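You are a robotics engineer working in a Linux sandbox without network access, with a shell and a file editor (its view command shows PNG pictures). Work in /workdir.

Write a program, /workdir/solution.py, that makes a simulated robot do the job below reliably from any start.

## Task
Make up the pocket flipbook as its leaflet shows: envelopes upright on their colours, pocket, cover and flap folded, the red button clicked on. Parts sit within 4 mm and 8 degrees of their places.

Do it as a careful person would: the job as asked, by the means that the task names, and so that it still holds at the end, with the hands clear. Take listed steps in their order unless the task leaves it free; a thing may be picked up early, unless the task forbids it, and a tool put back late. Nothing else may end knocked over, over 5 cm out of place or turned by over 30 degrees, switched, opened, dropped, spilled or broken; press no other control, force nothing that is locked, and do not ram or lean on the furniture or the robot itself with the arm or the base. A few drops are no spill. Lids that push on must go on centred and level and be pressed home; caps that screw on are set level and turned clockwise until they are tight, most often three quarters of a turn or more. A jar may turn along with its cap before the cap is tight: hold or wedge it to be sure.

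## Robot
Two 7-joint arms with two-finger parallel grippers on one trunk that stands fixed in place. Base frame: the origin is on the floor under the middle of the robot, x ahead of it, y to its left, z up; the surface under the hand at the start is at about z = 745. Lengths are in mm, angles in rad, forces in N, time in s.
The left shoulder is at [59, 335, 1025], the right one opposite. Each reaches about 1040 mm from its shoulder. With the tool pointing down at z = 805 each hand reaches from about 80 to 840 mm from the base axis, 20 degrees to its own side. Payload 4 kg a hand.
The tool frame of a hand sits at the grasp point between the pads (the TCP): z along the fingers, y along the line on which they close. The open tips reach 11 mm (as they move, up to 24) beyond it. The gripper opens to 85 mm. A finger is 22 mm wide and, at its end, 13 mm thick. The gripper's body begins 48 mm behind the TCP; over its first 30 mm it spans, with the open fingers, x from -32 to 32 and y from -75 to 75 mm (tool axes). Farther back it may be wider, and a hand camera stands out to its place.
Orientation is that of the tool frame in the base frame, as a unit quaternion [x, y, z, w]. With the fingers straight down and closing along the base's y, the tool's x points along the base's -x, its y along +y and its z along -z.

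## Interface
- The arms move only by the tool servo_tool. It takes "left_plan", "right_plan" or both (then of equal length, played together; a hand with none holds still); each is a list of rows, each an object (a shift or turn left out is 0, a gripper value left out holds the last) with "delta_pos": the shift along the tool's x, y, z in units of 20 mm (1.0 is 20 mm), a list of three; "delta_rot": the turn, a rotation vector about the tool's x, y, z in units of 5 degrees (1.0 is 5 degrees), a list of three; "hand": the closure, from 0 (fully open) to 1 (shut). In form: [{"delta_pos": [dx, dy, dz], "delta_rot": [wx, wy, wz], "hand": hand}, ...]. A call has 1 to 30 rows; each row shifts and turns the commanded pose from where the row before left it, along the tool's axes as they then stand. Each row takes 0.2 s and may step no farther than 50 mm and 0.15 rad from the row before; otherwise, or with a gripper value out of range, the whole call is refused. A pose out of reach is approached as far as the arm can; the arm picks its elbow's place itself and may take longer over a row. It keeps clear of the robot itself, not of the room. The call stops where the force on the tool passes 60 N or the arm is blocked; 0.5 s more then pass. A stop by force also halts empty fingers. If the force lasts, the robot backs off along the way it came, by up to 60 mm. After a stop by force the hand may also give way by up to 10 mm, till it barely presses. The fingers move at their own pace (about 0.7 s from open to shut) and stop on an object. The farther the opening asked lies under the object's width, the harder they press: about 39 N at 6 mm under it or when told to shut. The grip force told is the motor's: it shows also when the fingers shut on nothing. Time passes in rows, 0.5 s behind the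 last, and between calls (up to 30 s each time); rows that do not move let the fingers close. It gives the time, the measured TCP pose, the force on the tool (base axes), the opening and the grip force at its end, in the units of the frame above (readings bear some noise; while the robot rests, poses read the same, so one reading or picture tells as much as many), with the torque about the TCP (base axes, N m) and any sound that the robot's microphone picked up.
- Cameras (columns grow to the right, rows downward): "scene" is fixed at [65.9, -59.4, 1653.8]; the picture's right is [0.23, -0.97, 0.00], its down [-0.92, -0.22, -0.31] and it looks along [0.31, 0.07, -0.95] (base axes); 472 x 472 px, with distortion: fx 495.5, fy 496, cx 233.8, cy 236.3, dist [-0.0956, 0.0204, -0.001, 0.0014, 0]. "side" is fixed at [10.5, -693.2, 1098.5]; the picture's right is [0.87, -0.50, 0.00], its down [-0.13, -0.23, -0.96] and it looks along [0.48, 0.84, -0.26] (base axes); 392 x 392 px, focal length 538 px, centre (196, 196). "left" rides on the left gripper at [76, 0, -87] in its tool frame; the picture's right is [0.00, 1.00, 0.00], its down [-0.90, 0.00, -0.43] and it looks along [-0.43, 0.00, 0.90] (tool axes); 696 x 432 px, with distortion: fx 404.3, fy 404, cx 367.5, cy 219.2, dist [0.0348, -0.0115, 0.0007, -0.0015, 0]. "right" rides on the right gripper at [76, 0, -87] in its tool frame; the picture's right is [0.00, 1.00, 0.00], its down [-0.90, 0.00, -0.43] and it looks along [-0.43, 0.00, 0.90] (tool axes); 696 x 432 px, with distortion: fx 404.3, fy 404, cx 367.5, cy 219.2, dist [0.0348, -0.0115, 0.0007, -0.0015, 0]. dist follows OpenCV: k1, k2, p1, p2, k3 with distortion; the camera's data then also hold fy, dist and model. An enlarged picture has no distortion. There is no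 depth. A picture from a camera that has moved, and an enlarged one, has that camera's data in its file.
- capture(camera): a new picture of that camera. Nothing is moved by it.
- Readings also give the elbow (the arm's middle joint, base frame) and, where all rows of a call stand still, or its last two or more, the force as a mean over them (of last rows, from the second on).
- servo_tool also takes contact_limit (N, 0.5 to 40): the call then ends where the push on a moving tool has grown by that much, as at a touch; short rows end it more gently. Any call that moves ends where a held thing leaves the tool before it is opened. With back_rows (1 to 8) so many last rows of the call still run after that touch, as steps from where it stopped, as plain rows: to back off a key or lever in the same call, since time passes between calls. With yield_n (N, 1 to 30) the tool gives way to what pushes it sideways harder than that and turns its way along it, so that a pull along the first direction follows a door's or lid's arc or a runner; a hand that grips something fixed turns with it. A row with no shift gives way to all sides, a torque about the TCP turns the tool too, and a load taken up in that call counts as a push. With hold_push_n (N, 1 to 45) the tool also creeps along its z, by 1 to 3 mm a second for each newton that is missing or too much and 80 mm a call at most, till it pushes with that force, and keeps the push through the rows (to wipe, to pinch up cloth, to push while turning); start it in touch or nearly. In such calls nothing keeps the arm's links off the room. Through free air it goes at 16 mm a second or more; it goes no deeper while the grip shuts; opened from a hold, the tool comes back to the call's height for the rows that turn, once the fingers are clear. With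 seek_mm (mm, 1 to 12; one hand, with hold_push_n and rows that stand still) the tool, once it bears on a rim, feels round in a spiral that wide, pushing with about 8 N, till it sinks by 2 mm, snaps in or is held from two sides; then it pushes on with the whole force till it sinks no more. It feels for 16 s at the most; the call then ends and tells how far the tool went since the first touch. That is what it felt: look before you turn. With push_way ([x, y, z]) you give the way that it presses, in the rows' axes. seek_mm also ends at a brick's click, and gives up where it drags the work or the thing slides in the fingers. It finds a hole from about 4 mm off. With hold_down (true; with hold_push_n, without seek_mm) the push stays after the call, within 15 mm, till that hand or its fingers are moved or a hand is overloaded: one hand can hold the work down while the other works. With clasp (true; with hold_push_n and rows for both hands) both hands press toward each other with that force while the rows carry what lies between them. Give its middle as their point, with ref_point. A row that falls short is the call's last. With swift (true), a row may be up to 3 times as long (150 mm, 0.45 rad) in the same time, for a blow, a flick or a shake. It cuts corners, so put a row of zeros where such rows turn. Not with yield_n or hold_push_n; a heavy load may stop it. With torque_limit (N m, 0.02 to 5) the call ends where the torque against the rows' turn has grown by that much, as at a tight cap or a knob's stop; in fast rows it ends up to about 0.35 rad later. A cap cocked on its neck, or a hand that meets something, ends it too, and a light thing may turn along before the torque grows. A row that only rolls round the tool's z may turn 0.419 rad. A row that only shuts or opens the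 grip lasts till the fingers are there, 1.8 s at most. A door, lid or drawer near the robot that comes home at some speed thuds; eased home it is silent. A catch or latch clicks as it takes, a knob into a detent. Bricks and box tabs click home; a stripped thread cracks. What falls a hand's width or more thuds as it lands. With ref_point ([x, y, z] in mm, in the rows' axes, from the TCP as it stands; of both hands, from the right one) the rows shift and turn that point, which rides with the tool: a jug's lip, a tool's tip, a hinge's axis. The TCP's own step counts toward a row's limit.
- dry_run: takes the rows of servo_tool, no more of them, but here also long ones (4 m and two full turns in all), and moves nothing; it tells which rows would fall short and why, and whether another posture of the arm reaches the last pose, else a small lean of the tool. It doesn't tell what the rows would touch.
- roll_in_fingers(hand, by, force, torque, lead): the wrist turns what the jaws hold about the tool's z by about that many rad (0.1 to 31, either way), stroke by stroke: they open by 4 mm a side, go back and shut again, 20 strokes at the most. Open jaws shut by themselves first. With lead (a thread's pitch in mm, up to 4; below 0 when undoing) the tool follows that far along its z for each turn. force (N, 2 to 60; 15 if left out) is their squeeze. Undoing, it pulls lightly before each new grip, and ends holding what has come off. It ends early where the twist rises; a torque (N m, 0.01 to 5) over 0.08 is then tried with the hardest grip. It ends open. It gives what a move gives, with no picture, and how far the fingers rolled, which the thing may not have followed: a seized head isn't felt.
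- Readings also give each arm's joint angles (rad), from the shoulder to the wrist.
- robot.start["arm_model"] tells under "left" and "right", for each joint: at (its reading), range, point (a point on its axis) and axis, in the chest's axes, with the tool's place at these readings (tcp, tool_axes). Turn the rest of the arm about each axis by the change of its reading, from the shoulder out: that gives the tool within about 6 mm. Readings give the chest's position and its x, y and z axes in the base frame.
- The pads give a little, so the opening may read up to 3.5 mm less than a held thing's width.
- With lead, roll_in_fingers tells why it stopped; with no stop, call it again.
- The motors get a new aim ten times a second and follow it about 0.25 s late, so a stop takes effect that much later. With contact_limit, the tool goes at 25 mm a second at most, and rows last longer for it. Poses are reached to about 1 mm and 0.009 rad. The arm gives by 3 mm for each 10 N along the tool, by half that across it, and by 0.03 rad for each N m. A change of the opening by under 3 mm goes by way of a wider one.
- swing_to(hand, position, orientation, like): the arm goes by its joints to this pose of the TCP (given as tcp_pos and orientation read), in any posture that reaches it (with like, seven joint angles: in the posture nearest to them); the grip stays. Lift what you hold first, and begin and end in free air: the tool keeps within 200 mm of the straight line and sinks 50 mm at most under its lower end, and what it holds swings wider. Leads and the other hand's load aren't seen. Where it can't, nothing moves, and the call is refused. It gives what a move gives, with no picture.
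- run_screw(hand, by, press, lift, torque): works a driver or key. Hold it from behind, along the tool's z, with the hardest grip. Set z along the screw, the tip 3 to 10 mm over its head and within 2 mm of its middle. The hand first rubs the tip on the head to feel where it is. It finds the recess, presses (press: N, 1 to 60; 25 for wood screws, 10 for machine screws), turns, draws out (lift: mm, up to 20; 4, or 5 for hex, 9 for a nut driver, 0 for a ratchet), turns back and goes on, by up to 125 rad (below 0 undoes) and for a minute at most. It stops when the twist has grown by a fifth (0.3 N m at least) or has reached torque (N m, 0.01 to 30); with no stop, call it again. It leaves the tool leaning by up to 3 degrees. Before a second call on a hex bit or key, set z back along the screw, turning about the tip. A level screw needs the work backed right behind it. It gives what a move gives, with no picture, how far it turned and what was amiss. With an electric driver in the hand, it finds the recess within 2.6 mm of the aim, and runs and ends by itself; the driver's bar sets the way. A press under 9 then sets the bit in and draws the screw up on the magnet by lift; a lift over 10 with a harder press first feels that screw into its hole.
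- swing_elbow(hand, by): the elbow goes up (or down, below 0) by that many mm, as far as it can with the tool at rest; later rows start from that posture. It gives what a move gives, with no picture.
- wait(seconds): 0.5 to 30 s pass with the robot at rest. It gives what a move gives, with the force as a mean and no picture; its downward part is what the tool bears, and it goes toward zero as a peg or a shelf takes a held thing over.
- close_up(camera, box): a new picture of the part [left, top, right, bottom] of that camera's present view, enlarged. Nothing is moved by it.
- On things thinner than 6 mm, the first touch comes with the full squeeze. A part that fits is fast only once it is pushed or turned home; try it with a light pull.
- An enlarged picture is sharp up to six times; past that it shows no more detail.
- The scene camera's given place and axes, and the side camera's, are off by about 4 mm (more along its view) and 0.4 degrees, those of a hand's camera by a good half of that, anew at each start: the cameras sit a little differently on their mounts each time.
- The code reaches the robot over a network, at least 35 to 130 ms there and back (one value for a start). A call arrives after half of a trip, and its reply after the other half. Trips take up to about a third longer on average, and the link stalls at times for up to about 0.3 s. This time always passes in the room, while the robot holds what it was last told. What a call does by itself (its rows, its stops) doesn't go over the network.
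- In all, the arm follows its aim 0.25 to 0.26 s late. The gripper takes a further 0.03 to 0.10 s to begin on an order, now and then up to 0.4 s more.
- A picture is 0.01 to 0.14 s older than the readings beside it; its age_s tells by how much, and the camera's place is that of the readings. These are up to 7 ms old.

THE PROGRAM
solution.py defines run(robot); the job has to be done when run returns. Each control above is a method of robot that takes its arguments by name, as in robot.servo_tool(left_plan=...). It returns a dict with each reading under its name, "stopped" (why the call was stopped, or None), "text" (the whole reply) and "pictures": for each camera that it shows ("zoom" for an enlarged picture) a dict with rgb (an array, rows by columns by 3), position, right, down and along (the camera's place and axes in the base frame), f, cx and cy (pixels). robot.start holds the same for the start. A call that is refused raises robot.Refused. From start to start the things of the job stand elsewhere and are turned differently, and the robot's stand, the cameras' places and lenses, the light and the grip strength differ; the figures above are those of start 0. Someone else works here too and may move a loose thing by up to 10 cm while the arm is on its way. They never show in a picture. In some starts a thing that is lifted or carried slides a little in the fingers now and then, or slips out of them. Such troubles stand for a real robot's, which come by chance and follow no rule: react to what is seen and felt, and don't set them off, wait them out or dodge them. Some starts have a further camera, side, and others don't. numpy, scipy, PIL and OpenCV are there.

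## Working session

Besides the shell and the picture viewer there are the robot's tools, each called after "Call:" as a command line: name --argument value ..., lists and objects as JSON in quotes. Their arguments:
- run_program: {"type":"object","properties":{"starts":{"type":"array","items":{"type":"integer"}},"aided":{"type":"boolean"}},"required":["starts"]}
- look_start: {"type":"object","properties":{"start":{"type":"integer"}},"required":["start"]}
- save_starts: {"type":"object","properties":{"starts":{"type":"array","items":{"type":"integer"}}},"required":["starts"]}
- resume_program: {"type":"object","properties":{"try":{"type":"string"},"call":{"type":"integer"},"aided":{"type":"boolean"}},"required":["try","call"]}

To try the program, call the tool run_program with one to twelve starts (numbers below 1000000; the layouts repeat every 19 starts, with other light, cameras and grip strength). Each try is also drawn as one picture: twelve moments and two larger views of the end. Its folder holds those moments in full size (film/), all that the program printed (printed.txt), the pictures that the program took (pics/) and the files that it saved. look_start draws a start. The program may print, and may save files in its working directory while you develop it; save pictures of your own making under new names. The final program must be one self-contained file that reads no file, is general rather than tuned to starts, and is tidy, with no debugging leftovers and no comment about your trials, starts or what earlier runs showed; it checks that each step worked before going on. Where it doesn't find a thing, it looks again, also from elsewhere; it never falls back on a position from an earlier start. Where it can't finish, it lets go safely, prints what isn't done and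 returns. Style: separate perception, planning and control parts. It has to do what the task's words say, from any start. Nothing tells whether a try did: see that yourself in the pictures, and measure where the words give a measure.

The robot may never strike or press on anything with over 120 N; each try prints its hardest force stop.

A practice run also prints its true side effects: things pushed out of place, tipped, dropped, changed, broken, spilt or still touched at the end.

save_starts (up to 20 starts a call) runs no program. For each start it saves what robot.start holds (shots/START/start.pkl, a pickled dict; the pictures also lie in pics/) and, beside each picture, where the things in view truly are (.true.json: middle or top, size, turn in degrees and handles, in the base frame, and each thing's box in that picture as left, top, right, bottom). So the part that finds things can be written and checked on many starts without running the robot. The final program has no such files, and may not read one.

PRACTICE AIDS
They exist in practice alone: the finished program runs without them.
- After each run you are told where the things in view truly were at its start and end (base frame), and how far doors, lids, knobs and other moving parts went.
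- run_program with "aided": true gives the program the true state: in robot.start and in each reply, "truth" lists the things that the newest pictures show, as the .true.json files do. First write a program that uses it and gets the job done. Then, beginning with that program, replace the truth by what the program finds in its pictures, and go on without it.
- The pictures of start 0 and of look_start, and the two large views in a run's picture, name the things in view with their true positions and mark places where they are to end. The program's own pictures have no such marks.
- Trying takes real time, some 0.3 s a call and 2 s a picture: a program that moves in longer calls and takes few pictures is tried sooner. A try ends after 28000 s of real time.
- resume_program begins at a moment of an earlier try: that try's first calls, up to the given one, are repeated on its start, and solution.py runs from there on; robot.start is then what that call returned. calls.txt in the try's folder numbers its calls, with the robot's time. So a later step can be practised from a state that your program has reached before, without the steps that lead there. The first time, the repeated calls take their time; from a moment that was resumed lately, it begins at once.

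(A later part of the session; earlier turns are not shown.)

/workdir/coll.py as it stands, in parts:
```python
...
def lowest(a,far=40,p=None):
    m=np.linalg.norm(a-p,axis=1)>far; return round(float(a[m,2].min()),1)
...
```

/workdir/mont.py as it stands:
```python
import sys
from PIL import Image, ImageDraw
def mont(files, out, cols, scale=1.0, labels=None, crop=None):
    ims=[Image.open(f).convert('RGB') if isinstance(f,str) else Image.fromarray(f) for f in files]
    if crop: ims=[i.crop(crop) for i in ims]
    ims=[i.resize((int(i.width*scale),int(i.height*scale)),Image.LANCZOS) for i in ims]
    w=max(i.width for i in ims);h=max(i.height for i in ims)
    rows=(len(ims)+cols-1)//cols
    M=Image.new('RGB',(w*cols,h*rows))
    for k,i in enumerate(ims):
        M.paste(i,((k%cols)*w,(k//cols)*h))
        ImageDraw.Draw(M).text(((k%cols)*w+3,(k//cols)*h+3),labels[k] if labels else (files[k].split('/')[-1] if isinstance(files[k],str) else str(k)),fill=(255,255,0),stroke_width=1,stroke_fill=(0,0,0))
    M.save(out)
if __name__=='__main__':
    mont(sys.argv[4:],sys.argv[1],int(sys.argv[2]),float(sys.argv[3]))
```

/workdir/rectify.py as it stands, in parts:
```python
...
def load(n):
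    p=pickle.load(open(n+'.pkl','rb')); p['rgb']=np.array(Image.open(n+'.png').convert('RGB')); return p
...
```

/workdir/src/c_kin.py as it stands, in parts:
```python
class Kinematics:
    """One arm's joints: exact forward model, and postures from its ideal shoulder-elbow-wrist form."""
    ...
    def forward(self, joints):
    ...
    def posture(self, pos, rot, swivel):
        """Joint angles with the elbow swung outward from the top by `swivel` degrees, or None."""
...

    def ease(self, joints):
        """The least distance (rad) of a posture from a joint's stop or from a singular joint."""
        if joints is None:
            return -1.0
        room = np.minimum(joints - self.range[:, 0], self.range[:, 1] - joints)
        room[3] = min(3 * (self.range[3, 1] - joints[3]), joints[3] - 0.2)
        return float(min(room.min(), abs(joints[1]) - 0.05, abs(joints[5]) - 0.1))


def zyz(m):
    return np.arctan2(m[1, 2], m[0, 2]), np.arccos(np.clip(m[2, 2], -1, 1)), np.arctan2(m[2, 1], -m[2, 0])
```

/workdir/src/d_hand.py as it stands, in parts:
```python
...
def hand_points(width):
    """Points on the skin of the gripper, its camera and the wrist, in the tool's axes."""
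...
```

View /workdir/view/a.png

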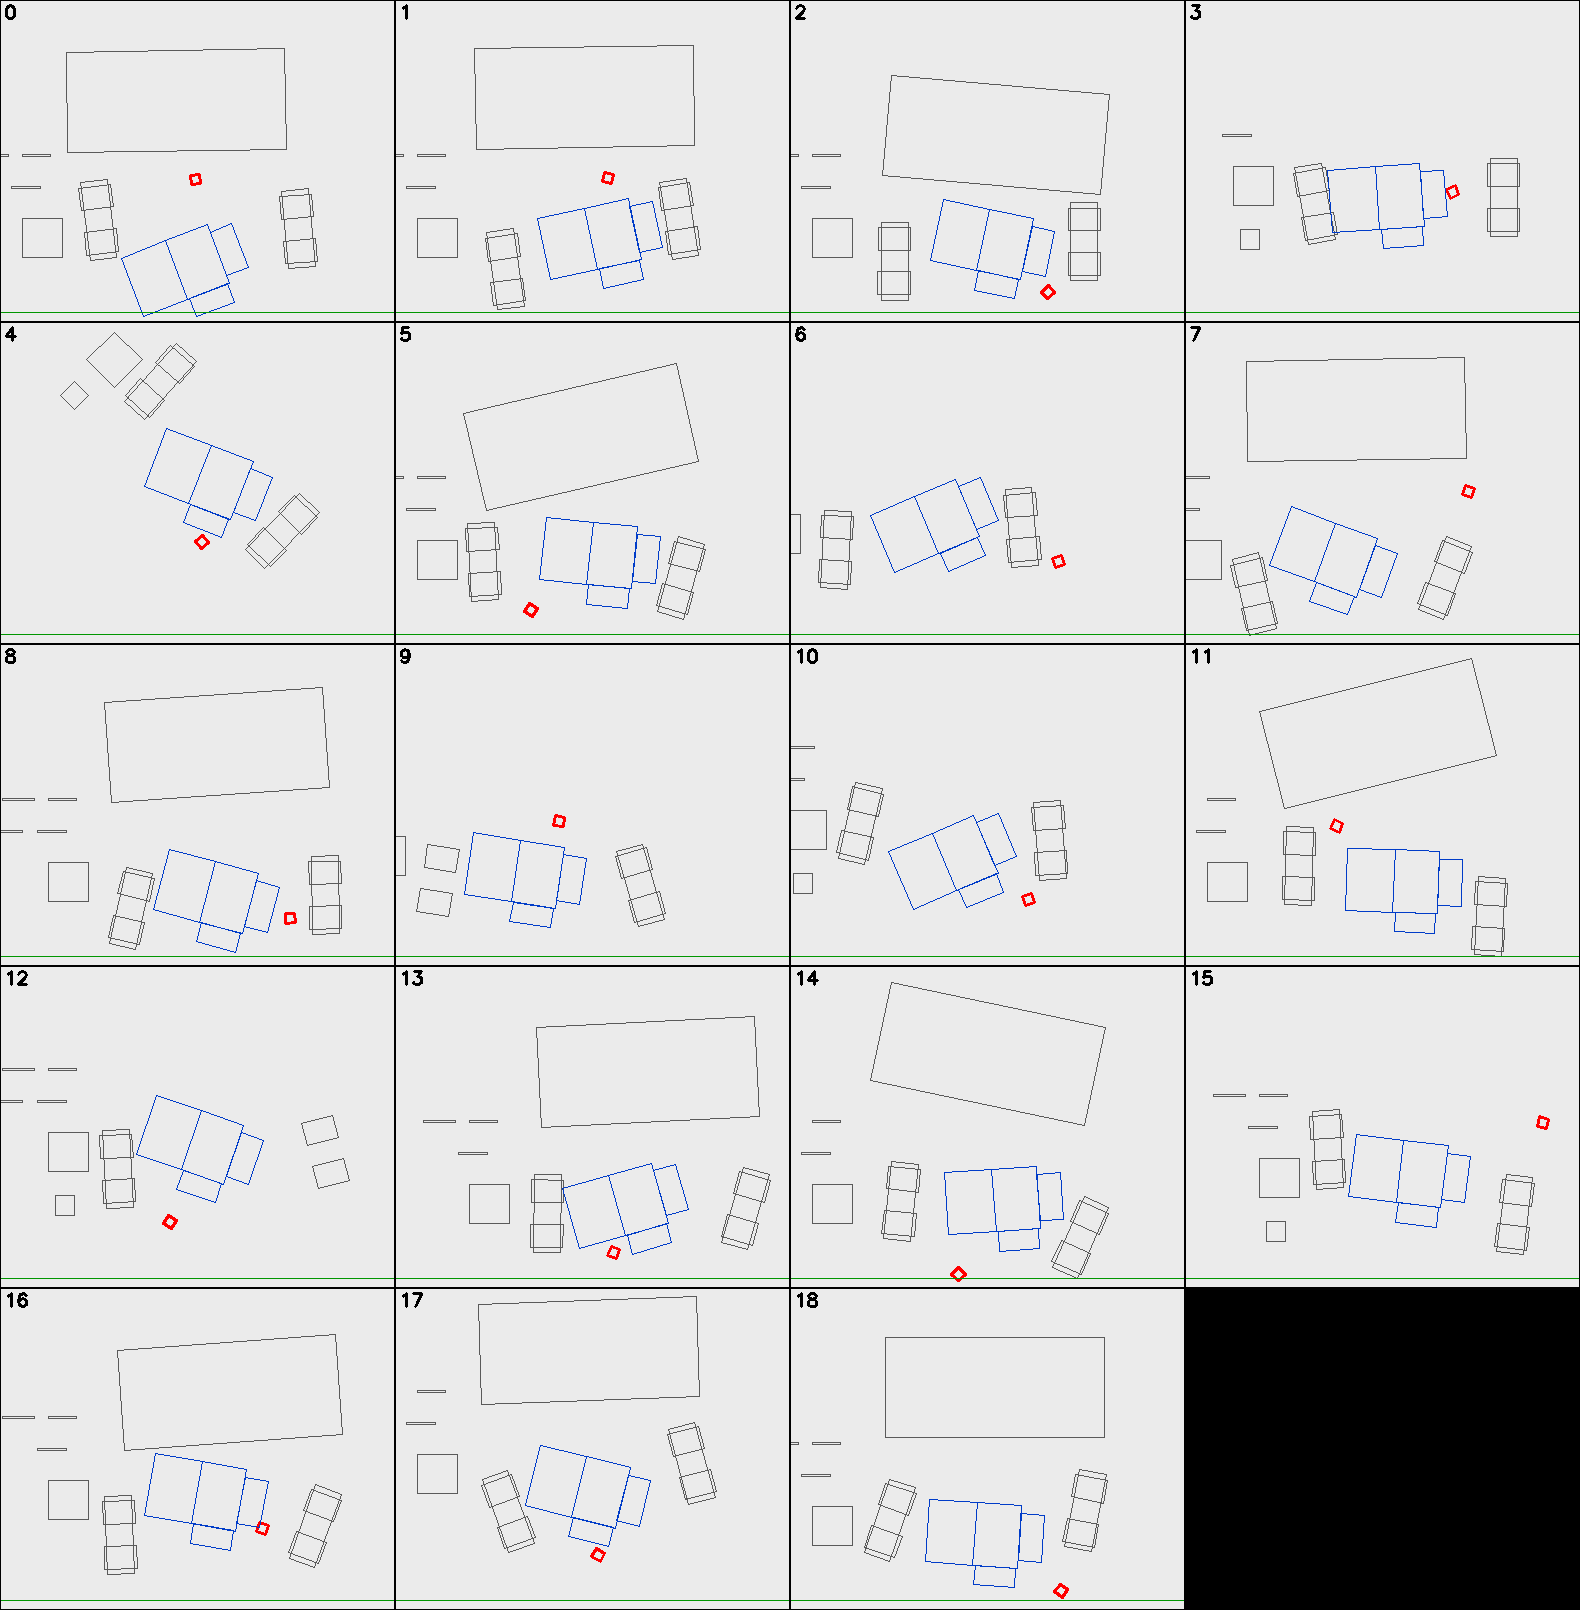

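View /workdir/view/b.png

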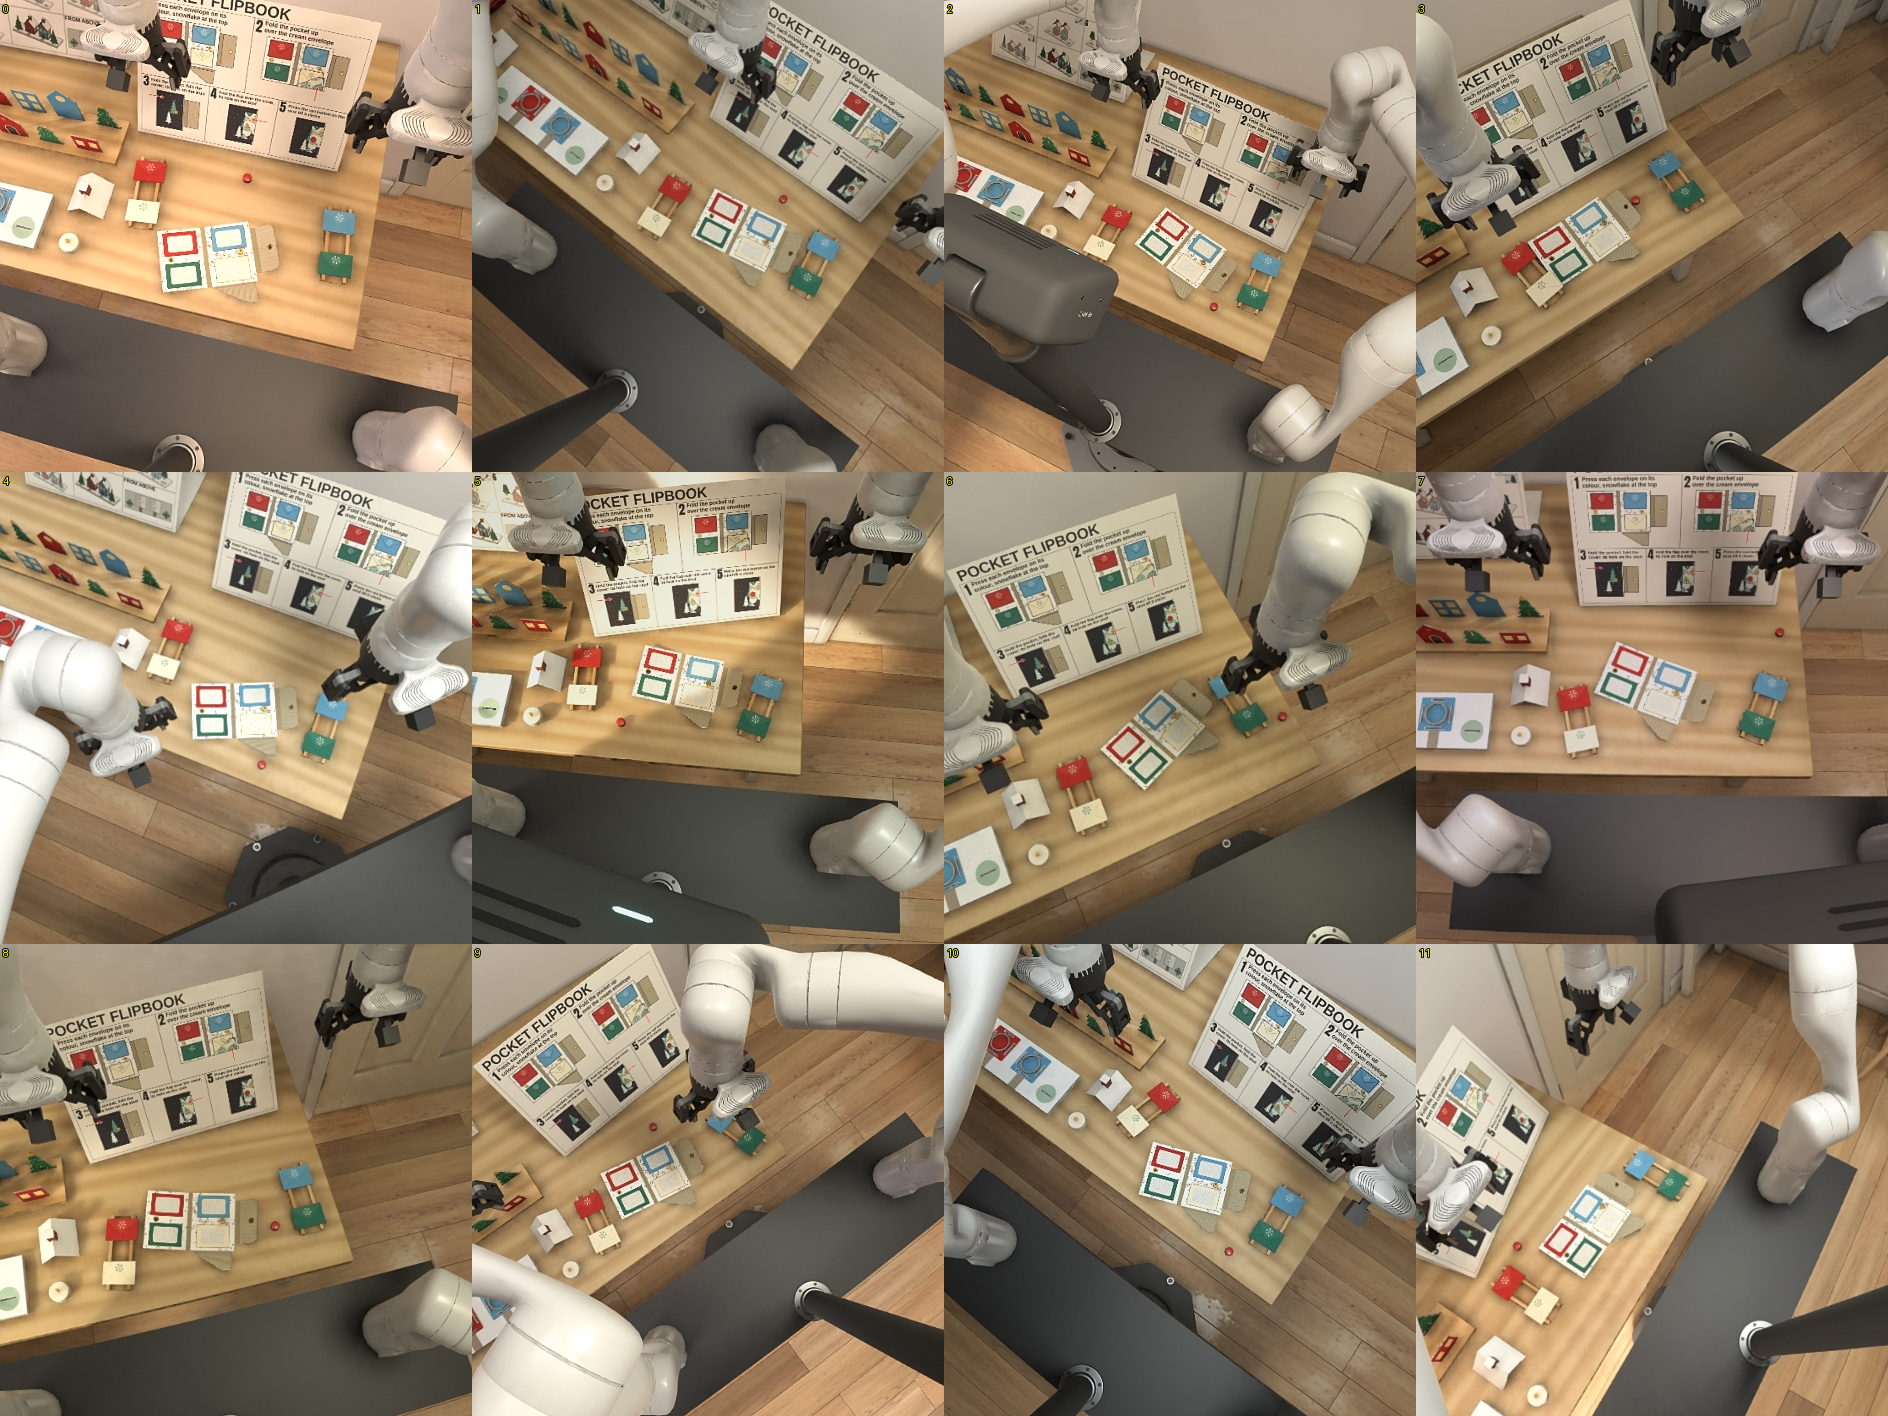

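```bash
cd /workdir; ls runs/044_start12 runs/044_start12/pics | head -60; ls runs/001* | head; python3 mont.py view/a.png 2 1.0 runs/044_start12/abovefull.png runs/044_start12/above.png runs/044_start12/near.png runs/044_start12/held.png
```

```text
runs/044_start12:
above.pkl
above.png
abovefull.pkl
abovefull.png
calls.txt
film
film.png
held.pkl
held.png
near.pkl
near.png
near_scene.pkl
near_scene.png
near_side.pkl
near_side.png
pics
press12_scene.pkl
press12_scene.png
press12_side.pkl
press12_side.png
press20_scene.pkl
press20_scene.png
press20_side.pkl
press20_side.png
press30_scene.pkl
press30_scene.png
press30_side.pkl
press30_side.png
press6_scene.pkl
press6_scene.png
press6_side.pkl
press6_side.png
printed.txt
solution.py
touch_scene.pkl
touch_scene.png
touch_side.pkl
touch_side.png

runs/044_start12/pics:
266_left.json
266_left.png
273_left.json
273_left.png
274_zoom.json
274_zoom.png
282_left.json
282_left.png
283_zoom.json
283_zoom.png
284_left.json
284_left.png
289_left.json
289_left.png
290_zoom.json
290_zoom.png
291_side.json
291_side.png
292_zoom.jsonls: cannot access 'runs/001*': No such file or directory
```

View /workdir/view/a.png

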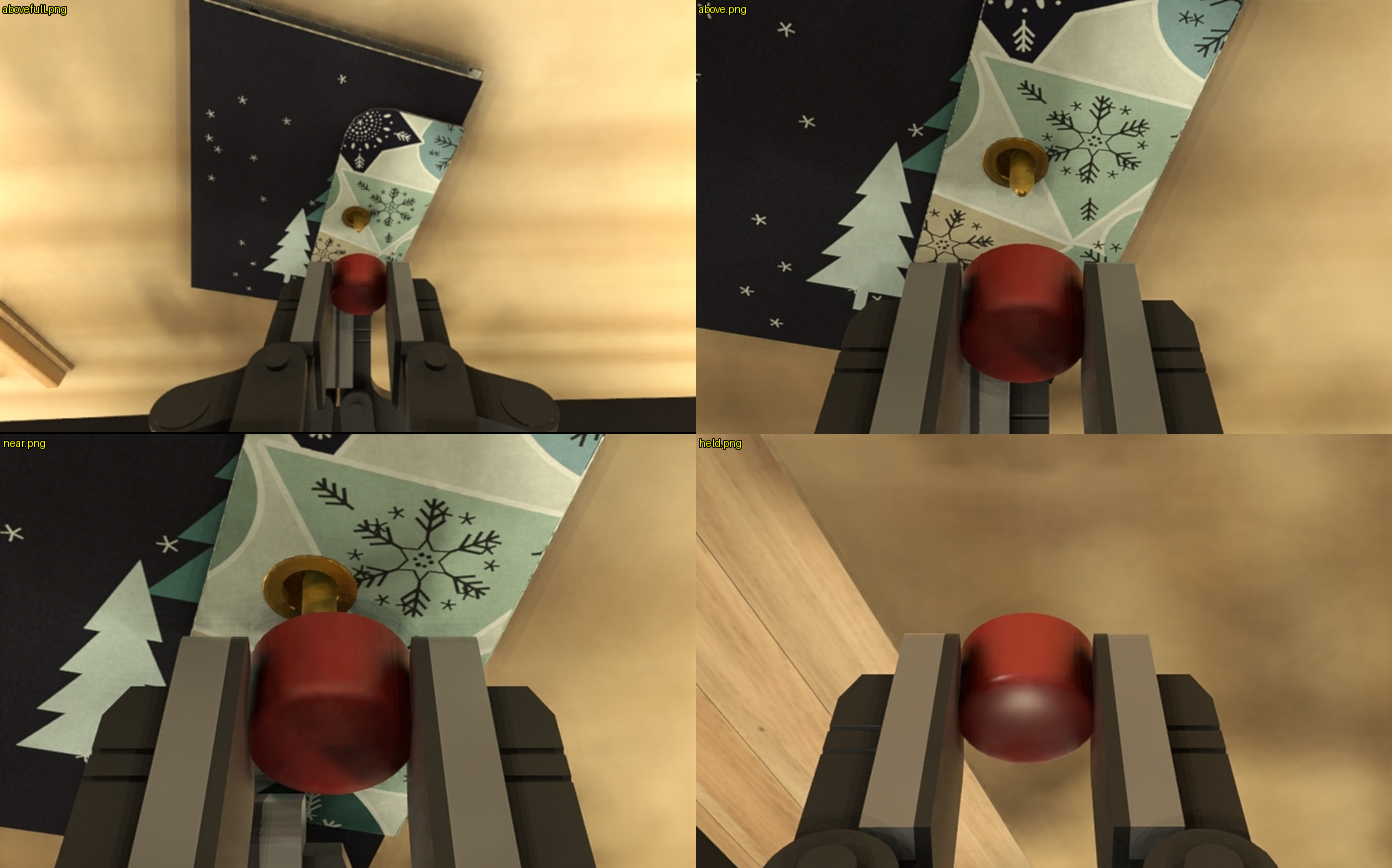

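```bash
cd /workdir; cat hh.py t6.py t7.py; cat lay.json; python3 - <<'E'
import pickle,numpy as np
for i in list(range(19))+[19,38,101]:
    s=pickle.load(open(f'shots/{i}/start.pkl','rb'))
    print(i,np.round(s['left_tcp_pos']),np.round(s['right_tcp_pos']),np.round(s['left_orientation'],2),np.round(s['right_orientation'],2),list(s['pictures']))
E
```

```text
exec(''.join(open('/workdir/src/'+f).read() for f in('a_geom.py','c_kin.py','d_hand.py','e_ctl.py','x_dev.py')).replace('%MODEL%','None'))
exec(open('/workdir/expl.py').read())
B=Frame(0,0,0,0)
def cl(p,Q,w=0): return p+hand_points(w)@Q.T
def gap(a,b):
    d,i=cKDTree(a).query(b); k=d.argmin(); return round(float(d[k]),1),np.round(b[k]).tolist()
def low(u,v,z,Q,w=0): return cl(B.at(u,v,z)-lowpt(Q,w),Q,w)
exec(open('hh.py').read())
import json,itertools,time
s=pickle.load(open('shots/12/start.pkl','rb'))
K={h:Kinematics(s['arm_model'][h],np.array(s['chest position'])) for h in('left','right')}
k=K['left']; print(k.upper,k.fore,k.hand,k.range.round(2).tolist())
LAY=json.load(open('lay.json'))
B0=Frame(0,0,0,0)
def P(p,Q,off): return B0.at(*p)-off,Q
def lowp(p,Q): return P(p,Q,lowpt(Q,0))
Qp=B0.tool(75,32,0); Q8=B0.tool(0,8,180); Q25=B0.tool(0,25,180); F8=B0.tool(0,8,0); F25=B0.tool(0,25,0)
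G={'Lhold':('left',[lowp((-4,35,4),Q25)]),
 'Rpock':('right',[lowp((33,-119,4),Qp),lowp((72,-35,1),Qp)]),
 'Lscoop':('left',[P((-141,30,1),Q8,fork(Q8,64,-B0.u))]),
 'Lfork':('left',[P((-150,30,8),Q25,fork(Q25,50,-B0.u))]),
 'Rscoop':('right',[P((96,-22,1),F8,fork(F8,24,B0.u))]),
 'Rfork':('right',[P((96,-22,6),F25,fork(F25,36,B0.u))])}
def ease(h,B,poses): return max(min(K[h].ease(K[h].posture(B.at(*p),B.rot@Q,sw)) for p,Q in poses) for sw in (-20,10,40,70))
# hand-hand for flap hold
Lc=cKDTree(low(-12,25,10,Q25))
Lc2=cKDTree(low(-12,25,10,B0.tool(-35,27,170)))
for az in (-75,-90,-105,-120,-135):
  for dr in (-20,0,20):
    Q=B0.tool(az+90+dr,40,az); c=low(21,-37,13,Q); far=np.linalg.norm(c-B0.at(21,-37,13),axis=1)>50
    r=[]
    for l in (10,15,20):
        best=[]
        for da in (-30,-15,0,15,30):
            Qb=B0.tool(az+270+da,l,az+180+da); t=cKDTree(cl(B0.at(20,0,17.5)-24*Qb[:,2],Qb,18)); best.append((round(t.query(c[far])[0].min()),round(t.query(c[~far])[0].min()),da))
        r.append(max(best,key=lambda x:min(x[0],3*x[1])))
    print(az,dr,'L cover',round(Lc.query(c)[0].min()),round(Lc2.query(c)[0].min()),r)
exec(open('hh.py').read())
import itertools
def thin(c,g=5): 
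    _,i=np.unique(np.round(c/g),axis=0,return_index=True); c=c[i]; return c[c[:,2]<260]
def forkc(v,pitch):
    Q=turn([1,0,0],-pitch)@B.tool(0,25,0); o=fork(Q,36,B.u)
    return thin(np.vstack([cl(B.at(u,v,z)-o,Q,36) for u,z in((62,12),(45,21),(30,21),(49,61))]))
def holdc(az,dr):
    Q=B.tool(az+90+dr,40,az); return thin(np.vstack([low(u,-37,z,Q) for u,z in((55,27),(31,25),(21,13))]))
F={(v,p):forkc(v,p) for v in(-22,-33) for p in(0,12)}
H={(az,dr):holdc(az,dr) for az in(-95,-110,-120) for dr in(10,25)}
Qp=B.tool(75,32,0)
print(list(F),list(H))
for v,roll,lean,az in itertools.product((25,38),(0,-15,-30),(25,32),(180,160)):
    Q=B.tool(roll,lean,az); c=low(-12,v,10,Q); t=cKDTree(c); far=np.linalg.norm(c-B.at(-12,v,10),axis=1)>50
    print(v,roll,lean,az,'z',round(c[far,2].min()),'F',[round(t.query(f)[0].min()) for f in F.values()],'H',[round(t.query(f)[0].min()) for f in H.values()],'Rflap',[round(t.query(low(72,vv,1,Qp))[0].min()) for vv in(-35,0,v)])
{"0": {"book": [326.0, 0.0, -69.0], "rests": [[407.0, 190.0, 7.0], [390.0, -194.0, 5.0]], "button": [485.0, 4.0], "leaflet": [636.0, 41.0, -89.0]}, "1": {"book": [380.0, -39.0, -78.0], "rests": [[312.0, 168.0, 8.0], [409.0, -167.0, 9.0]], "button": [488.0, -29.0], "leaflet": [643.0, 15.0, -89.0]}, "2": {"book": [360.0, -34.0, -102.0], "rests": [[328.0, 179.0, 0.0], [365.0, -186.0, 0.0]], "button": [268.0, -116.0], "leaflet": [570.0, -16.0, -95.0]}, "3": {"book": [452.0, -33.0, -86.0], "rests": [[438.0, 130.0, 10.0], [450.0, -233.0, 0.0]], "button": [461.0, -135.0], "leaflet": null}, "4": {"book": [521.0, -45.0, -111.0], "rests": [[716.0, 72.0, -42.0], [428.0, -163.0, -44.0]], "button": [407.0, -9.0], "leaflet": null}, "5": {"book": [381.0, -38.0, -96.0], "rests": [[369.0, 210.0, 3.0], [338.0, -170.0, -16.0]], "button": [276.0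, 118.0], "leaflet": [608.0, 22.0, -77.0]}, "6": {"book": [456.0, 78.0, -67.0], "rests": [[392.0, 292.0, -3.0], [435.0, -66.0, 5.0]], "button": [369.0, -136.0], "leaflet": null}, "7": {"book": [372.0, 70.0, -110.0], "rests": [[307.0, 247.0, 13.0], [338.0, -120.0, -21.0]], "button": [504.0, -165.0], "leaflet": [661.0, 51.0, -89.0]}, "8": {"book": [342.0, -61.0, -105.0], "rests": [[322.0, 128.0, -13.0], [347.0, -246.0, 1.0]], "button": [303.0, -178.0], "leaflet": [636.0, -38.0, -86.0]}, "9": {"book": [387.0, 105.0, -99.0], "rests": [[366.0, -92.0, 16.0]], "button": [489.0, 64.0], "leaflet": null}, "10": {"book": [428.0, 43.0, -67.0], "rests": [[485.0, 245.0, -13.0], [452.0, -120.0, 4.0]], "button": [338.0, -78.0], "leaflet": null}, "11": {"book": [373.0, -65.0, -92.0], "rests": [[403.0, 161.0, -1.0], [306.0, -206.0, -3.0]], "button": [480.0, 88.0], "leaflet": [658.0, 9.0, -76.0]}, "12": {"book": [481.0, -29.0, -109.0], "rests": [[440.0, 153.0, 3.0]], "button": [338.0, 53.0], "leaflet": null}, "13": {"book": [381.0, -88.0, -74.0], "rests": [[354.0, 87.0, -1.0], [364.0, -294.0, -16.0]], "button": [279.0, -41.0], "leaflet": [626.0, -107.0, -87.0]}, "14": {"book": [382.0, -55.0, -86.0], "rests": [[377.0, 166.0, -6.0], [308.0, -179.0, -24.0]], "button": [237.0, 56.0], "leaflet": [661.0, -1.0, -102.0]}, "15": {"book": [430.0, -76.0, -97.0], "rests": [[477.0, 105.0, 3.0], [352.0, -254.0, -7.0]], "button": [529.0, -309.0], "leaflet": null}, "16": {"book": [429.0, -41.0, -100.0], "rests": [[355.0, 150.0, 2.0], [372.0, -226.0, -20.0]], "button": [368.0, -125.0], "leaflet": [629.0, -63.0, -86.0]}, "17": {"book": [437.0, -16.0, -104.0], "rests": [[400.0, 162.0, 20.0], [493.0, -191.0, 15.0]], "button": [317.0, -11.0], "leaflet": [710.0, 7.0, -88.0]}, "18": {"book": [354.0, -19.0, -94.0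], "rests": [[383.0, 188.0, -19.0], [402.0, -188.0, -11.0]], "button": [248.0, -142.0], "leaflet": [639.0, -14.0, -90.0]}}0 [512. 183. 989.] [ 414. -200. 1086.] [0. 1. 0. 0.] [0. 1. 0. 0.] ['scene', 'right', 'left', 'side']
1 [522. 153. 996.] [ 475. -265. 1021.] [-0.  1.  0.  0.] [0. 1. 0. 0.] ['scene', 'right', 'left', 'side']
2 [ 506.  198. 1044.] [ 495. -224. 1016.] [-0.  1.  0.  0.] [0. 1. 0. 0.] ['scene', 'right', 'left', 'side']
3 [ 448.  102. 1034.] [ 475. -264. 1071.] [0. 1. 0. 0.] [0. 1. 0. 0.] ['scene', 'right', 'left', 'side']
4 [513. 181. 979.] [ 430. -162. 1070.] [0. 1. 0. 0.] [0. 1. 0. 0.] ['scene', 'right', 'left', 'side']
5 [ 434.  150. 1055.] [ 472. -270. 1064.] [0. 1. 0. 0.] [0. 1. 0. 0.] ['scene', 'right', 'left', 'side']
6 [ 431.  331. 1060.] [ 373.  -47. 1032.] [0. 1. 0. 0.] [ 0.  1. -0.  0.] ['scene', 'right', 'left', 'side']
7 [ 440.  319. 1064.] [ 443. -122. 1052.] [-0.  1.  0.  0.] [0. 1. 0. 0.] ['scene', 'right', 'left', 'side']
8 [ 442.  127. 1080.] [ 518. -354. 1019.] [0. 1. 0. 0.] [0. 1. 0. 0.] ['scene', 'right', 'left', 'side']
9 [ 435.  413. 1053.] [ 375.  -28. 1028.] [0. 1. 0. 0.] [0. 1. 0. 0.] ['scene', 'right', 'left', 'side']
10 [ 482.  334. 1033.] [ 517. -168.  991.] [0. 1. 0. 0.] [0. 1. 0. 0.] ['scene', 'right', 'left', 'side']
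11 [ 448.  104. 1064.] [ 507. -316.  992.] [0. 1. 0. 0.] [0. 1. 0. 0.] ['scene', 'right', 'left', 'side']
12 [507. 194. 986.] [ 462. -287. 1083.] [-0.  1.  0.  0.] [0. 1. 0. 0.] ['scene', 'right', 'left', 'side']
13 [ 453.   81. 1035.] [ 523. -346.  993.] [-0.  1.  0.  0.] [0. 1. 0. 0.] ['scene', 'right', 'left', 'side']
14 [ 442.  125. 1082.] [ 491. -234. 1071.] [0. 1. 0. 0.] [0. 1. 0. 0.] ['scene', 'right', 'left', 'side']
15 [ 448.  102. 1066.] [ 474. -266. 1079.] [0. 1. 0. 0.] [0. 1. 0. 0.] ['scene', 'right', 'left', 'side']
16 [ 525.  141. 1011.] [ 496. -223. 1041.] [-0.  1.  0.  0.] [0. 1. 0. 0.] ['scene', 'right', 'left', 'side']
17 [525. 139. 978.] [ 493. -230. 1021.] [-0.  1.  0.  0.] [0. 1. 0. 0.] ['scene', 'right', 'left', 'side']
18 [ 494.  226. 1018.] [ 553. -296.  979.] [0. 1. 0. 0.] [0. 1. 0. 0.] ['scene', 'right', 'left', 'side']
19 [ 431.  160. 1077.] [ 437. -143. 1046.] [-0.  1. -0.  0.] [0. 1. 0. 0.] ['scene', 'right', 'left', 'side']
38 [ 426.  174. 1060.] [ 438. -140. 1073.] [0. 1. 0. 0.] [0. 1. 0. 0.] ['scene', 'right', 'left', 'side']
101 [526. 329. 980.] [458. -43. 977.] [0. 1. 0. 0.] [0. 1. 0. 0.] ['scene', 'right', 'left', 'side']
```

```bash
cd /workdir; mkdir -p old; cp -r src old/src0; cat > src/a_geom.py <<'E'
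"""Makes up the pocket flipbook: envelopes, pocket, cover, flap and button.

The parts of this file: geometry and dimensions, perception, planning, control, and the job's steps.
Lengths are in mm, angles in degrees (joints in rad), forces in N.
"""
from functools import lru_cache

import cv2
import numpy as np
from scipy.optimize import least_squares
from scipy.spatial import ConvexHull, cKDTree
from scipy.spatial.transform import Rotation

# ======================================================================== geometry and dimensions

U, V, UP = np.eye(3)
TABLE = 745.0

FULL_OPEN = 85.5
PAD = 6.35

ENVELOPE = (62.0, 44.0)
ENVELOPE_THICK = 3.0
REST_TOP = 13.0
CARD_TOP = 1.2
PIN = np.array([20.0, 0.0, 19.0])
BUTTON_RADIUS, BUTTON_HEIGHT = 9.0, 12.0
LEAFLET_WIDTH, LEAFLET_HEIGHT, LEAFLET_LEAN = 420.0, 265.0, 32.0


class Failed(Exception):
    """A step could not be done."""


def turn(axis, degrees):
    axis = np.asarray(axis, float)
    return Rotation.from_rotvec(axis / np.linalg.norm(axis) * np.radians(degrees)).as_matrix()


def heading(degrees):
    a = np.radians(degrees)
    return np.array([np.cos(a), np.sin(a), 0.0])


def wrap(degrees):
    return (degrees + 180.0) % 360.0 - 180.0


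def unit(vectors):
    return vectors / np.linalg.norm(vectors, axis=-1, keepdims=True)


class Frame:
    """A level frame on the table: u to the thing's right, v toward its top, z up."""

    def __init__(self, x, y, yaw, height=0.0):
        self.origin = np.array([x, y, TABLE + height], float)
        self.yaw, self.height = float(wrap(yaw)), height
        self.u, self.v = heading(yaw), heading(yaw + 90)
        self.rot = np.column_stack([self.u, self.v, UP])

    def at(self, points):
        return self.origin + np.asarray(points, float) @ self.rot.T

    def local(self, points):
        return (np.asarray(points, float) - self.origin) @ self.rot

    def pose(self, pose):
        """A tool pose (position, axes) given in this frame, in the base frame."""
        return self.at(pose[0]), self.rot @ pose[1]

    def moved(self, u, v, yaw=0.0, height=None):
        return Frame(*self.at([u, v, 0])[:2], self.yaw + yaw, self.height if height is None else height)

    def offset(self, other):
        """How far another frame lies from this one, and by how much it is turned."""
        return np.linalg.norm((other.origin - self.origin)[:2]), abs(wrap(other.yaw - self.yaw))


class Fold:
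    """A panel that hangs on the book's back by a narrow strip, with a score on either side of the strip."""

    def __init__(self, azimuth, hinge, strip, length):
        self.azimuth, self.hinge, self.strip, self.length = azimuth, hinge, strip, length
        self.out = heading(azimuth)

    def along(self, angle):
        """The direction from the hinge to the edge of a panel that is lifted by this angle."""
        return self.out * np.cos(np.radians(angle)) + UP * np.sin(np.radians(angle))

    def point(self, strip_angle, angle, reach, side, face=-0.5):
        """A point `reach` up the panel, `side` along its hinge and `face` off its middle toward the inside."""
        root = self.out * self.hinge + self.strip * self.along(strip_angle) + 0.5 * UP
        return root + reach * self.along(angle) + face * self.along(angle + 90) + side * np.abs(np.cross(UP, self.out))


POCKET = Fold(-90, 60.0, 4.7, 36.0)
COVER = Fold(180, 43.0, 8.7, 83.0)
FLAP = Fold(0, 43.0, 10.8, 36.0)
COLOURS = ("red", "cream", "blue", "green")


def slot(colour, cover_angle):
    """The middle of a colour's frame in the open book."""
    side = 31.0 if colour in ("red", "blue") else -31.0
    if colour in ("blue", "cream"):
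        return np.array([0.0, side, CARD_TOP])
    return COVER.point(0, cover_angle, 41.5, side, CARD_TOP - 0.5)
E
python3 - <<'E'
import re
s=open('/workdir/src/c_kin.py').read()
head='''

# ======================================================================== planning

def tool(roll=0.0, lean=0.0, toward=0.0):
    """Tool axes. Roll 0 closes along u with the camera toward -v; the wrist leans toward an azimuth."""
    return turn(heading(toward + 90), lean) @ turn(UP, 90 + roll) @ np.diag([-1.0, 1.0, -1.0])


def tip_reach(width):
    """How far the fingertips stand out beyond the TCP at this opening."""
    return float(np.interp(width, [0, 20, 43, 60, 73, 85], [24, 24, 22.1, 19, 15.3, 10.8]))


def tips_at(point, axes, width=0.0):
    """The pose that has the middle between the fingertips at a point."""
    return np.asarray(point, float) - axes[:, 2] * tip_reach(width), axes


def lowest_tip(axes):
    """From the TCP to the lowest spot of the shut fingertips."""
    corners = np.array([[x, y, tip_reach(0)] for x in (-8, 8) for y in (-PAD, PAD)]) @ axes.T
    return corners[corners[:, 2] < corners[:, 2].min() + 0.3].mean(0)


def pressing(point, axes):
    """The pose in which the shut fingers bear on a point from above."""
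    return np.asarray(point, float) - lowest_tip(axes), axes


def raised(pose, by):
    return pose[0] + by * UP, pose[1]

'''
s=head+s.replace('''        room[3] = min(3 * (self.range[3, 1] - joints[3]), joints[3] - 0.2)
        return float(min(room.min(), abs(joints[1]) - 0.05, abs(joints[5]) - 0.1))
''','''        room[3] = min(3 * (self.range[3, 1] - joints[3]), joints[3] - 0.2)
        return float(min(room.min(), abs(joints[1]) - 0.05, abs(joints[5]) - 0.1))

    def best_swivel(self, poses, swivels=range(-20, 81, 10)):
        """The elbow's swivel that suits all these poses best, and their least ease with it."""
        eases = {s: min(self.ease(self.posture(*pose, s)) for pose in poses) for s in swivels}
        best = max(eases, key=lambda s: min(eases[s], 0.6) - 0.002 * abs(s - 30))
        return best, eases[best]

    def body(self, joints, width):
        """Points on the skin of the hand and the forearm."""
        tcp, rot, points, axes = self.forward(joints)
        across = np.array([axes[3], np.cross(axes[3], axes[4])])
        ring = 55 * np.array([heading(a)[:2] for a in range(0, 360, 30)]) @ across
        forearm = np.linspace(points[3], points[5], 10)[:, None] + ring
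        return np.vstack([skin((tcp, rot), width), forearm.reshape(-1, 3)])
''')
open('/workdir/src/c_kin.py','w').write(s)
s=open('/workdir/src/d_hand.py').read()
s='\n'+s+'''

def skin(pose, width):
    return pose[0] + hand_points(round(width)) @ pose[1].T
'''
open('/workdir/src/d_hand.py','w').write(s)
E
cat > src/e_ctl.py <<'E'


# ======================================================================== control

def closure(width):
    return float(np.clip(1 - width / FULL_OPEN, 0, 1))


class Arm:
    """One arm: keeps the pose that was commanded and turns waypoints into rows."""

    def __init__(self, robot, name, readings):
        self.robot, self.name, self.readings = robot, name, readings
        self.model = Kinematics(robot.start["arm_model"][name], np.array(readings["chest position"]))
        self.clicked = False
        self.sync()

    @property
    def pos(self):
        return np.array(self.readings[self.name + "_tcp_pos"], float)

    @property
    def rot(self):
        return Rotation.from_quat(self.readings[self.name + "_orientation"]).as_matrix()

    @property
    def force(self):
        return np.array(self.readings[self.name + "_ft_force"], float)

    @property
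    def width(self):
        return float(self.readings[self.name + "_gripper_width"])

    @property
    def squeeze(self):
        return float(self.readings[self.name + "_finger_force"])

    @property
    def joints(self):
        return np.array(self.readings[self.name + "_joint angles"], float)

    @property
    def tip(self):
        """Where the shut fingers are lowest."""
        return self.pos + lowest_tip(self.aim_rot)

    def sync(self):
        self.aim, self.aim_rot = self.pos, self.rot

    def rows(self, way, step, turn_step):
        pos, rot, rows = self.aim, self.aim_rot, []
        for goal, goal_rot in way:
            spin = Rotation.from_matrix(rot.T @ goal_rot).as_rotvec()
            count = max(1, int(np.ceil(max(np.linalg.norm(goal - pos) / step, np.linalg.norm(spin) / turn_step))))
            for _ in range(count):
                rows.append({"delta_pos": (rot.T @ (goal - pos) / count / 20).tolist(),
                             "delta_rot": (np.degrees(spin / count) / 5).tolist()})
                rot = rot @ Rotation.from_rotvec(spin / count).as_matrix()
            pos = goal
        return rows

    def play(self, rows, **limits):
        """Run rows; True if they were stopped before their end."""
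        for first in range(0, len(rows), 30):
            reply = self.robot.servo_tool(**{self.name + "_plan": rows[first:first + 30]}, **limits)
            self.readings.update(reply)
            self.clicked |= any(sound in reply["text"].partition("heard:")[2] for sound in ("snap", "click"))
            if reply["stopped"] or self.name + " hand out of reach" in reply["text"]:
                self.sync()
                return True
        return False

    def follow(self, way, step=40.0, turn_step=0.12, width=None, rest=0, **limits):
        rows = self.rows(way, step, turn_step) + [{} for _ in range(rest)]
        if width is not None:
            rows[0]["hand"] = closure(width)
        self.aim, self.aim_rot = way[-1]
        return self.play(rows, **limits)

    def go(self, pose, **options):
        return self.follow([pose], **options)

    def shift(self, by, **options):
        return self.go((self.aim + by, self.aim_rot), **options)

    def settle(self, pose, within=0.6, **options):
        """Go to a pose in free air, and take out the error with which it was reached."""
        self.go(pose, **options)
        for _ in range(3):
            error = pose[0] - self.pos
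            if np.linalg.norm(error) < within:
                break
            self.shift(0.7 * error)

    def touch(self, by, limit, step=2.0):
        """Move in a line until something is felt; True if it was."""
        start, rot, line = self.aim, self.aim_rot, unit(by)
        felt = self.shift(by, step=step, contact_limit=limit)
        if felt:
            self.aim, self.aim_rot = start + line * ((self.pos - start) @ line), rot
        return felt

    def press(self, force, way=-UP, along=(), turned=0.0, step=3.0, lead=3, stay=False):
        """Push with a force while moving through the shifts `along`; with `stay` the push lasts after the call."""
        start, rot = self.aim, self.aim_rot
        end, end_rot = start + (along[-1] if len(along) else 0), turn(UP, turned) @ rot
        rows = [{} for _ in range(lead)] + self.rows([(start + by, end_rot) for by in along], step, 0.035)
        self.play(rows, hold_push_n=force, push_way=(rot.T @ way).tolist(), **({"hold_down": True} if stay else {}))
        give = 0.15 + 0.15 * (rot[:, 2] @ way) ** 2
        self.aim, self.aim_rot = end + way * ((self.pos - end) @ way - give * (self.force @ way)), end_rot

    def grip(self, width):
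        self.play([{"hand": closure(width)}, {}])

    def swing(self, joints):
        pos, rot = self.model.forward(joints)[:2]
        self.readings.update(self.robot.swing_to(
            hand=self.name, position=pos.tolist(), orientation=Rotation.from_matrix(rot).as_quat().tolist(),
            like=joints.tolist()))
        self.aim, self.aim_rot = pos, rot
E
cat > t8.py <<'E'
exec(''.join(open('/workdir/src/'+f).read() for f in('a_geom.py','c_kin.py','d_hand.py')))
import pickle,time
s=pickle.load(open('shots/12/start.pkl','rb'))
print(len(hand_points(0)),len(hand_points(60)))
for h in('left','right'):
    K=Kinematics(s['arm_model'][h],np.array(s['chest position']))
    j=np.array(s[h+'_joint angles']); print(K.forward(j)[0],s[h+'_tcp_pos'])
    for p in ((330,430,1020),(330,200,1020),(400,0,800)):
        pose=(np.array(p)*[1,K.outward,1],turn(UP,-90)@tool(0,20,30))
        t=time.time(); sw,e=K.best_swivel([pose]); q=K.posture(*pose,sw); print(sw,e,time.time()-t,np.round(K.forward(q)[0]-pose[0],2),np.degrees(Rotation.from_matrix(K.forward(q)[1].T@pose[1]).magnitude()))
E
python3 t8.py; grep -h "heard" runs/044_start12/printed.txt | head -3; grep -rh "out of reach" runs/*/printed.txt | head -3
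```

```text
2735 2775
[508.25324134 194.19917919 986.03191372] [507.4, 194.5, 986.0]
40 0.41597463252566436 0.008208990097045898 [-16.18  -5.63   6.03] 0.006996164457015034
30 0.3989018663577585 0.0066890716552734375 [-12.24   4.27   5.1 ] 0.004891151455381791
30 0.6833486659522707 0.007001161575317383 [-3.27  3.13  6.29] 0.003832196004418471
[ 461.76622683 -287.00795682 1083.42993306] [461.6, -286.9, 1083.2]
70 0.3669514525158384 0.006651163101196289 [-15.92   6.49   9.71] 0.025371896535362214
60 0.6897653452743782 0.007150173187255859 [-17.98  -1.07   8.45] 0.024830705900041636
40 0.6006039810074576 0.0066454410552978516 [-6.66 -3.82  8.23] 0.021210681518929
  >>  None ['heard: snap']
right hand out of reach, approached as far as the arm can: row 5 (row 5: joint 4 at its end (1 is at the shoulder); short by 10.0 mm and 0.017 rad)
right hand out of reach, approached as far as the arm can: row 1 (row 1: joint 4 at its end (1 is at the shoulder); short by 34.0 mm and 0.052 rad)
```

```bash
cd /workdir; python3 - <<'E'
s=open('src/c_kin.py').read()
s=s.replace('''    def ease(self, joints):''','''    def refined(self, joints, pose):
        """The posture near `joints` that reaches the pose with the exact model."""
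        for _ in range(2):
            tcp, rot, points, axes = self.forward(joints)
            rates = np.vstack([np.cross(axes, tcp - points).T, self.hand * axes.T])
            error = np.r_[pose[0] - tcp, self.hand * Rotation.from_matrix(pose[1] @ rot.T).as_rotvec()]
            joints = joints + np.linalg.lstsq(rates, error, rcond=0.01)[0]
        return joints

    def ease(self, joints):''')
open('src/c_kin.py','w').write(s)
s=open('src/e_ctl.py').read()
s=s[:s.index('    def swing(')]+'''    def swing(self, pose, joints):
        self.readings.update(self.robot.swing_to(
            hand=self.name, position=pose[0].tolist(), orientation=Rotation.from_matrix(pose[1]).as_quat().tolist(),
            like=joints.tolist()))
        self.aim, self.aim_rot = pose
'''
open('src/e_ctl.py','w').write(s)
E
cat > collect.py <<'E'

import pickle
from PIL import Image
def save(o,cam,name):
    pic=o['pictures'][cam]; Image.fromarray(pic['rgb']).save(name+'.png')
    d={k:v for k,v in pic.items() if k!='rgb'}; d['truth']=o.get('truth'); d['rd']={k:v for k,v in o.items() if k.startswith(('left_','right_'))}
    pickle.dump(d,open(name+'.pkl','wb'))
def run(robot):
    rd=dict(robot.start); L,R=Arm(robot,'left',rd),Arm(robot,'right',rd); T={}
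    BASE=Frame(0,0,-90)
    def look(cam,name):
        o=robot.capture(camera=cam); save(o,cam,name)
        for t in o.get('truth',[]): T[t['name'],tuple(t['centre'])]=t
    def swing(a,poses,w=None):
        sw,e=a.model.best_swivel(poses)
        if e<0.25: print('ease',a.name,e)
        if w is not None: a.grip(w)
        a.swing(poses[0],a.model.refined(a.model.posture(*poses[0],sw),poses[0]))
    def home(a): swing(a,[(np.array([330,430*a.model.outward,1020]),BASE.rot@tool())])
    for a in(L,R): swing(a,[(np.array([320,190*a.model.outward,1060]),BASE.rot@tool())])
    look('left','out_left'); look('right','out_right')
    home(L); home(R); look('scene','scene')
    b=[t for t in T.values() if t['name']=='scored flipbook'][0]; B=Frame(*b['centre'][:2],b['yaw'])
    env=[t for t in T.values() if 'hook' in t['name']]; env.sort(key=lambda t:-t['centre'][1]); E={}
    for pair,names in((env[:2],('cream','red')),(env[2:],('green','blue'))):
        for t,n in zip(sorted(pair,key=lambda t:t['centre'][0]),names): E[n]=Frame(*t['centre'][:2],t['yaw'])
    bt=[t for t in T.values() if 'button' in t['name']][0]['centre']
    for a,names in((L,('red','cream')),(R,('blue','green'))):
        o=a.model.outward
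        for k,roll in enumerate((-95*o,5*o)):
            Q=tool(roll); swing(a,[B.pose((np.array([-30,0,135])+Q[:,0]*(0),Q))]); look(a.name,f'book_{a.name}{k}')
        if (bt[1]>0)==(o>0):
            swing(a,[(np.array([max(bt[0],300),bt[1],TABLE+100]),BASE.rot@tool())]); look(a.name,'button')
        for n in names:
            F=E[n]; Q=tool(); s=slot(n,6.9); pick=F.pose(tips_at([0,0,11.8],Q,62)); put=B.pose(tips_at(s,Q,62))
            if a.model.best_swivel([pick])[1]<0.15: print('skip',n); continue
            swing(a,[raised(pick,75),pick,put],74); look(a.name,n+'_above')
            a.settle(pick,step=25); look(a.name,n+'_between')
            a.grip(58); print(n,a.width,a.squeeze)
            a.shift(22*UP,step=10); look(a.name,n+'_lifted')
            a.settle(raised(put,30)); look(a.name,n+'_over')
            a.settle(raised(put,7),step=10); a.touch(-12*UP,2); a.grip(69); a.shift(60*UP,step=20); look(a.name,n+'_placed')
            a.go(B.pose(tips_at(s+12*UP,Q)),width=0,step=12); a.touch(-15*UP,3); a.press(8); a.shift(70*UP,step=20)
        if a is R: swing(a,[B.pose((np.array([-30,0,135]),tool()))],85); look(a.name,'book_done')
        home(a)
    look('scene','scene_done')
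E
cat src/a_geom.py src/c_kin.py src/d_hand.py src/e_ctl.py collect.py > solution.py
```

```text
(no output)
```

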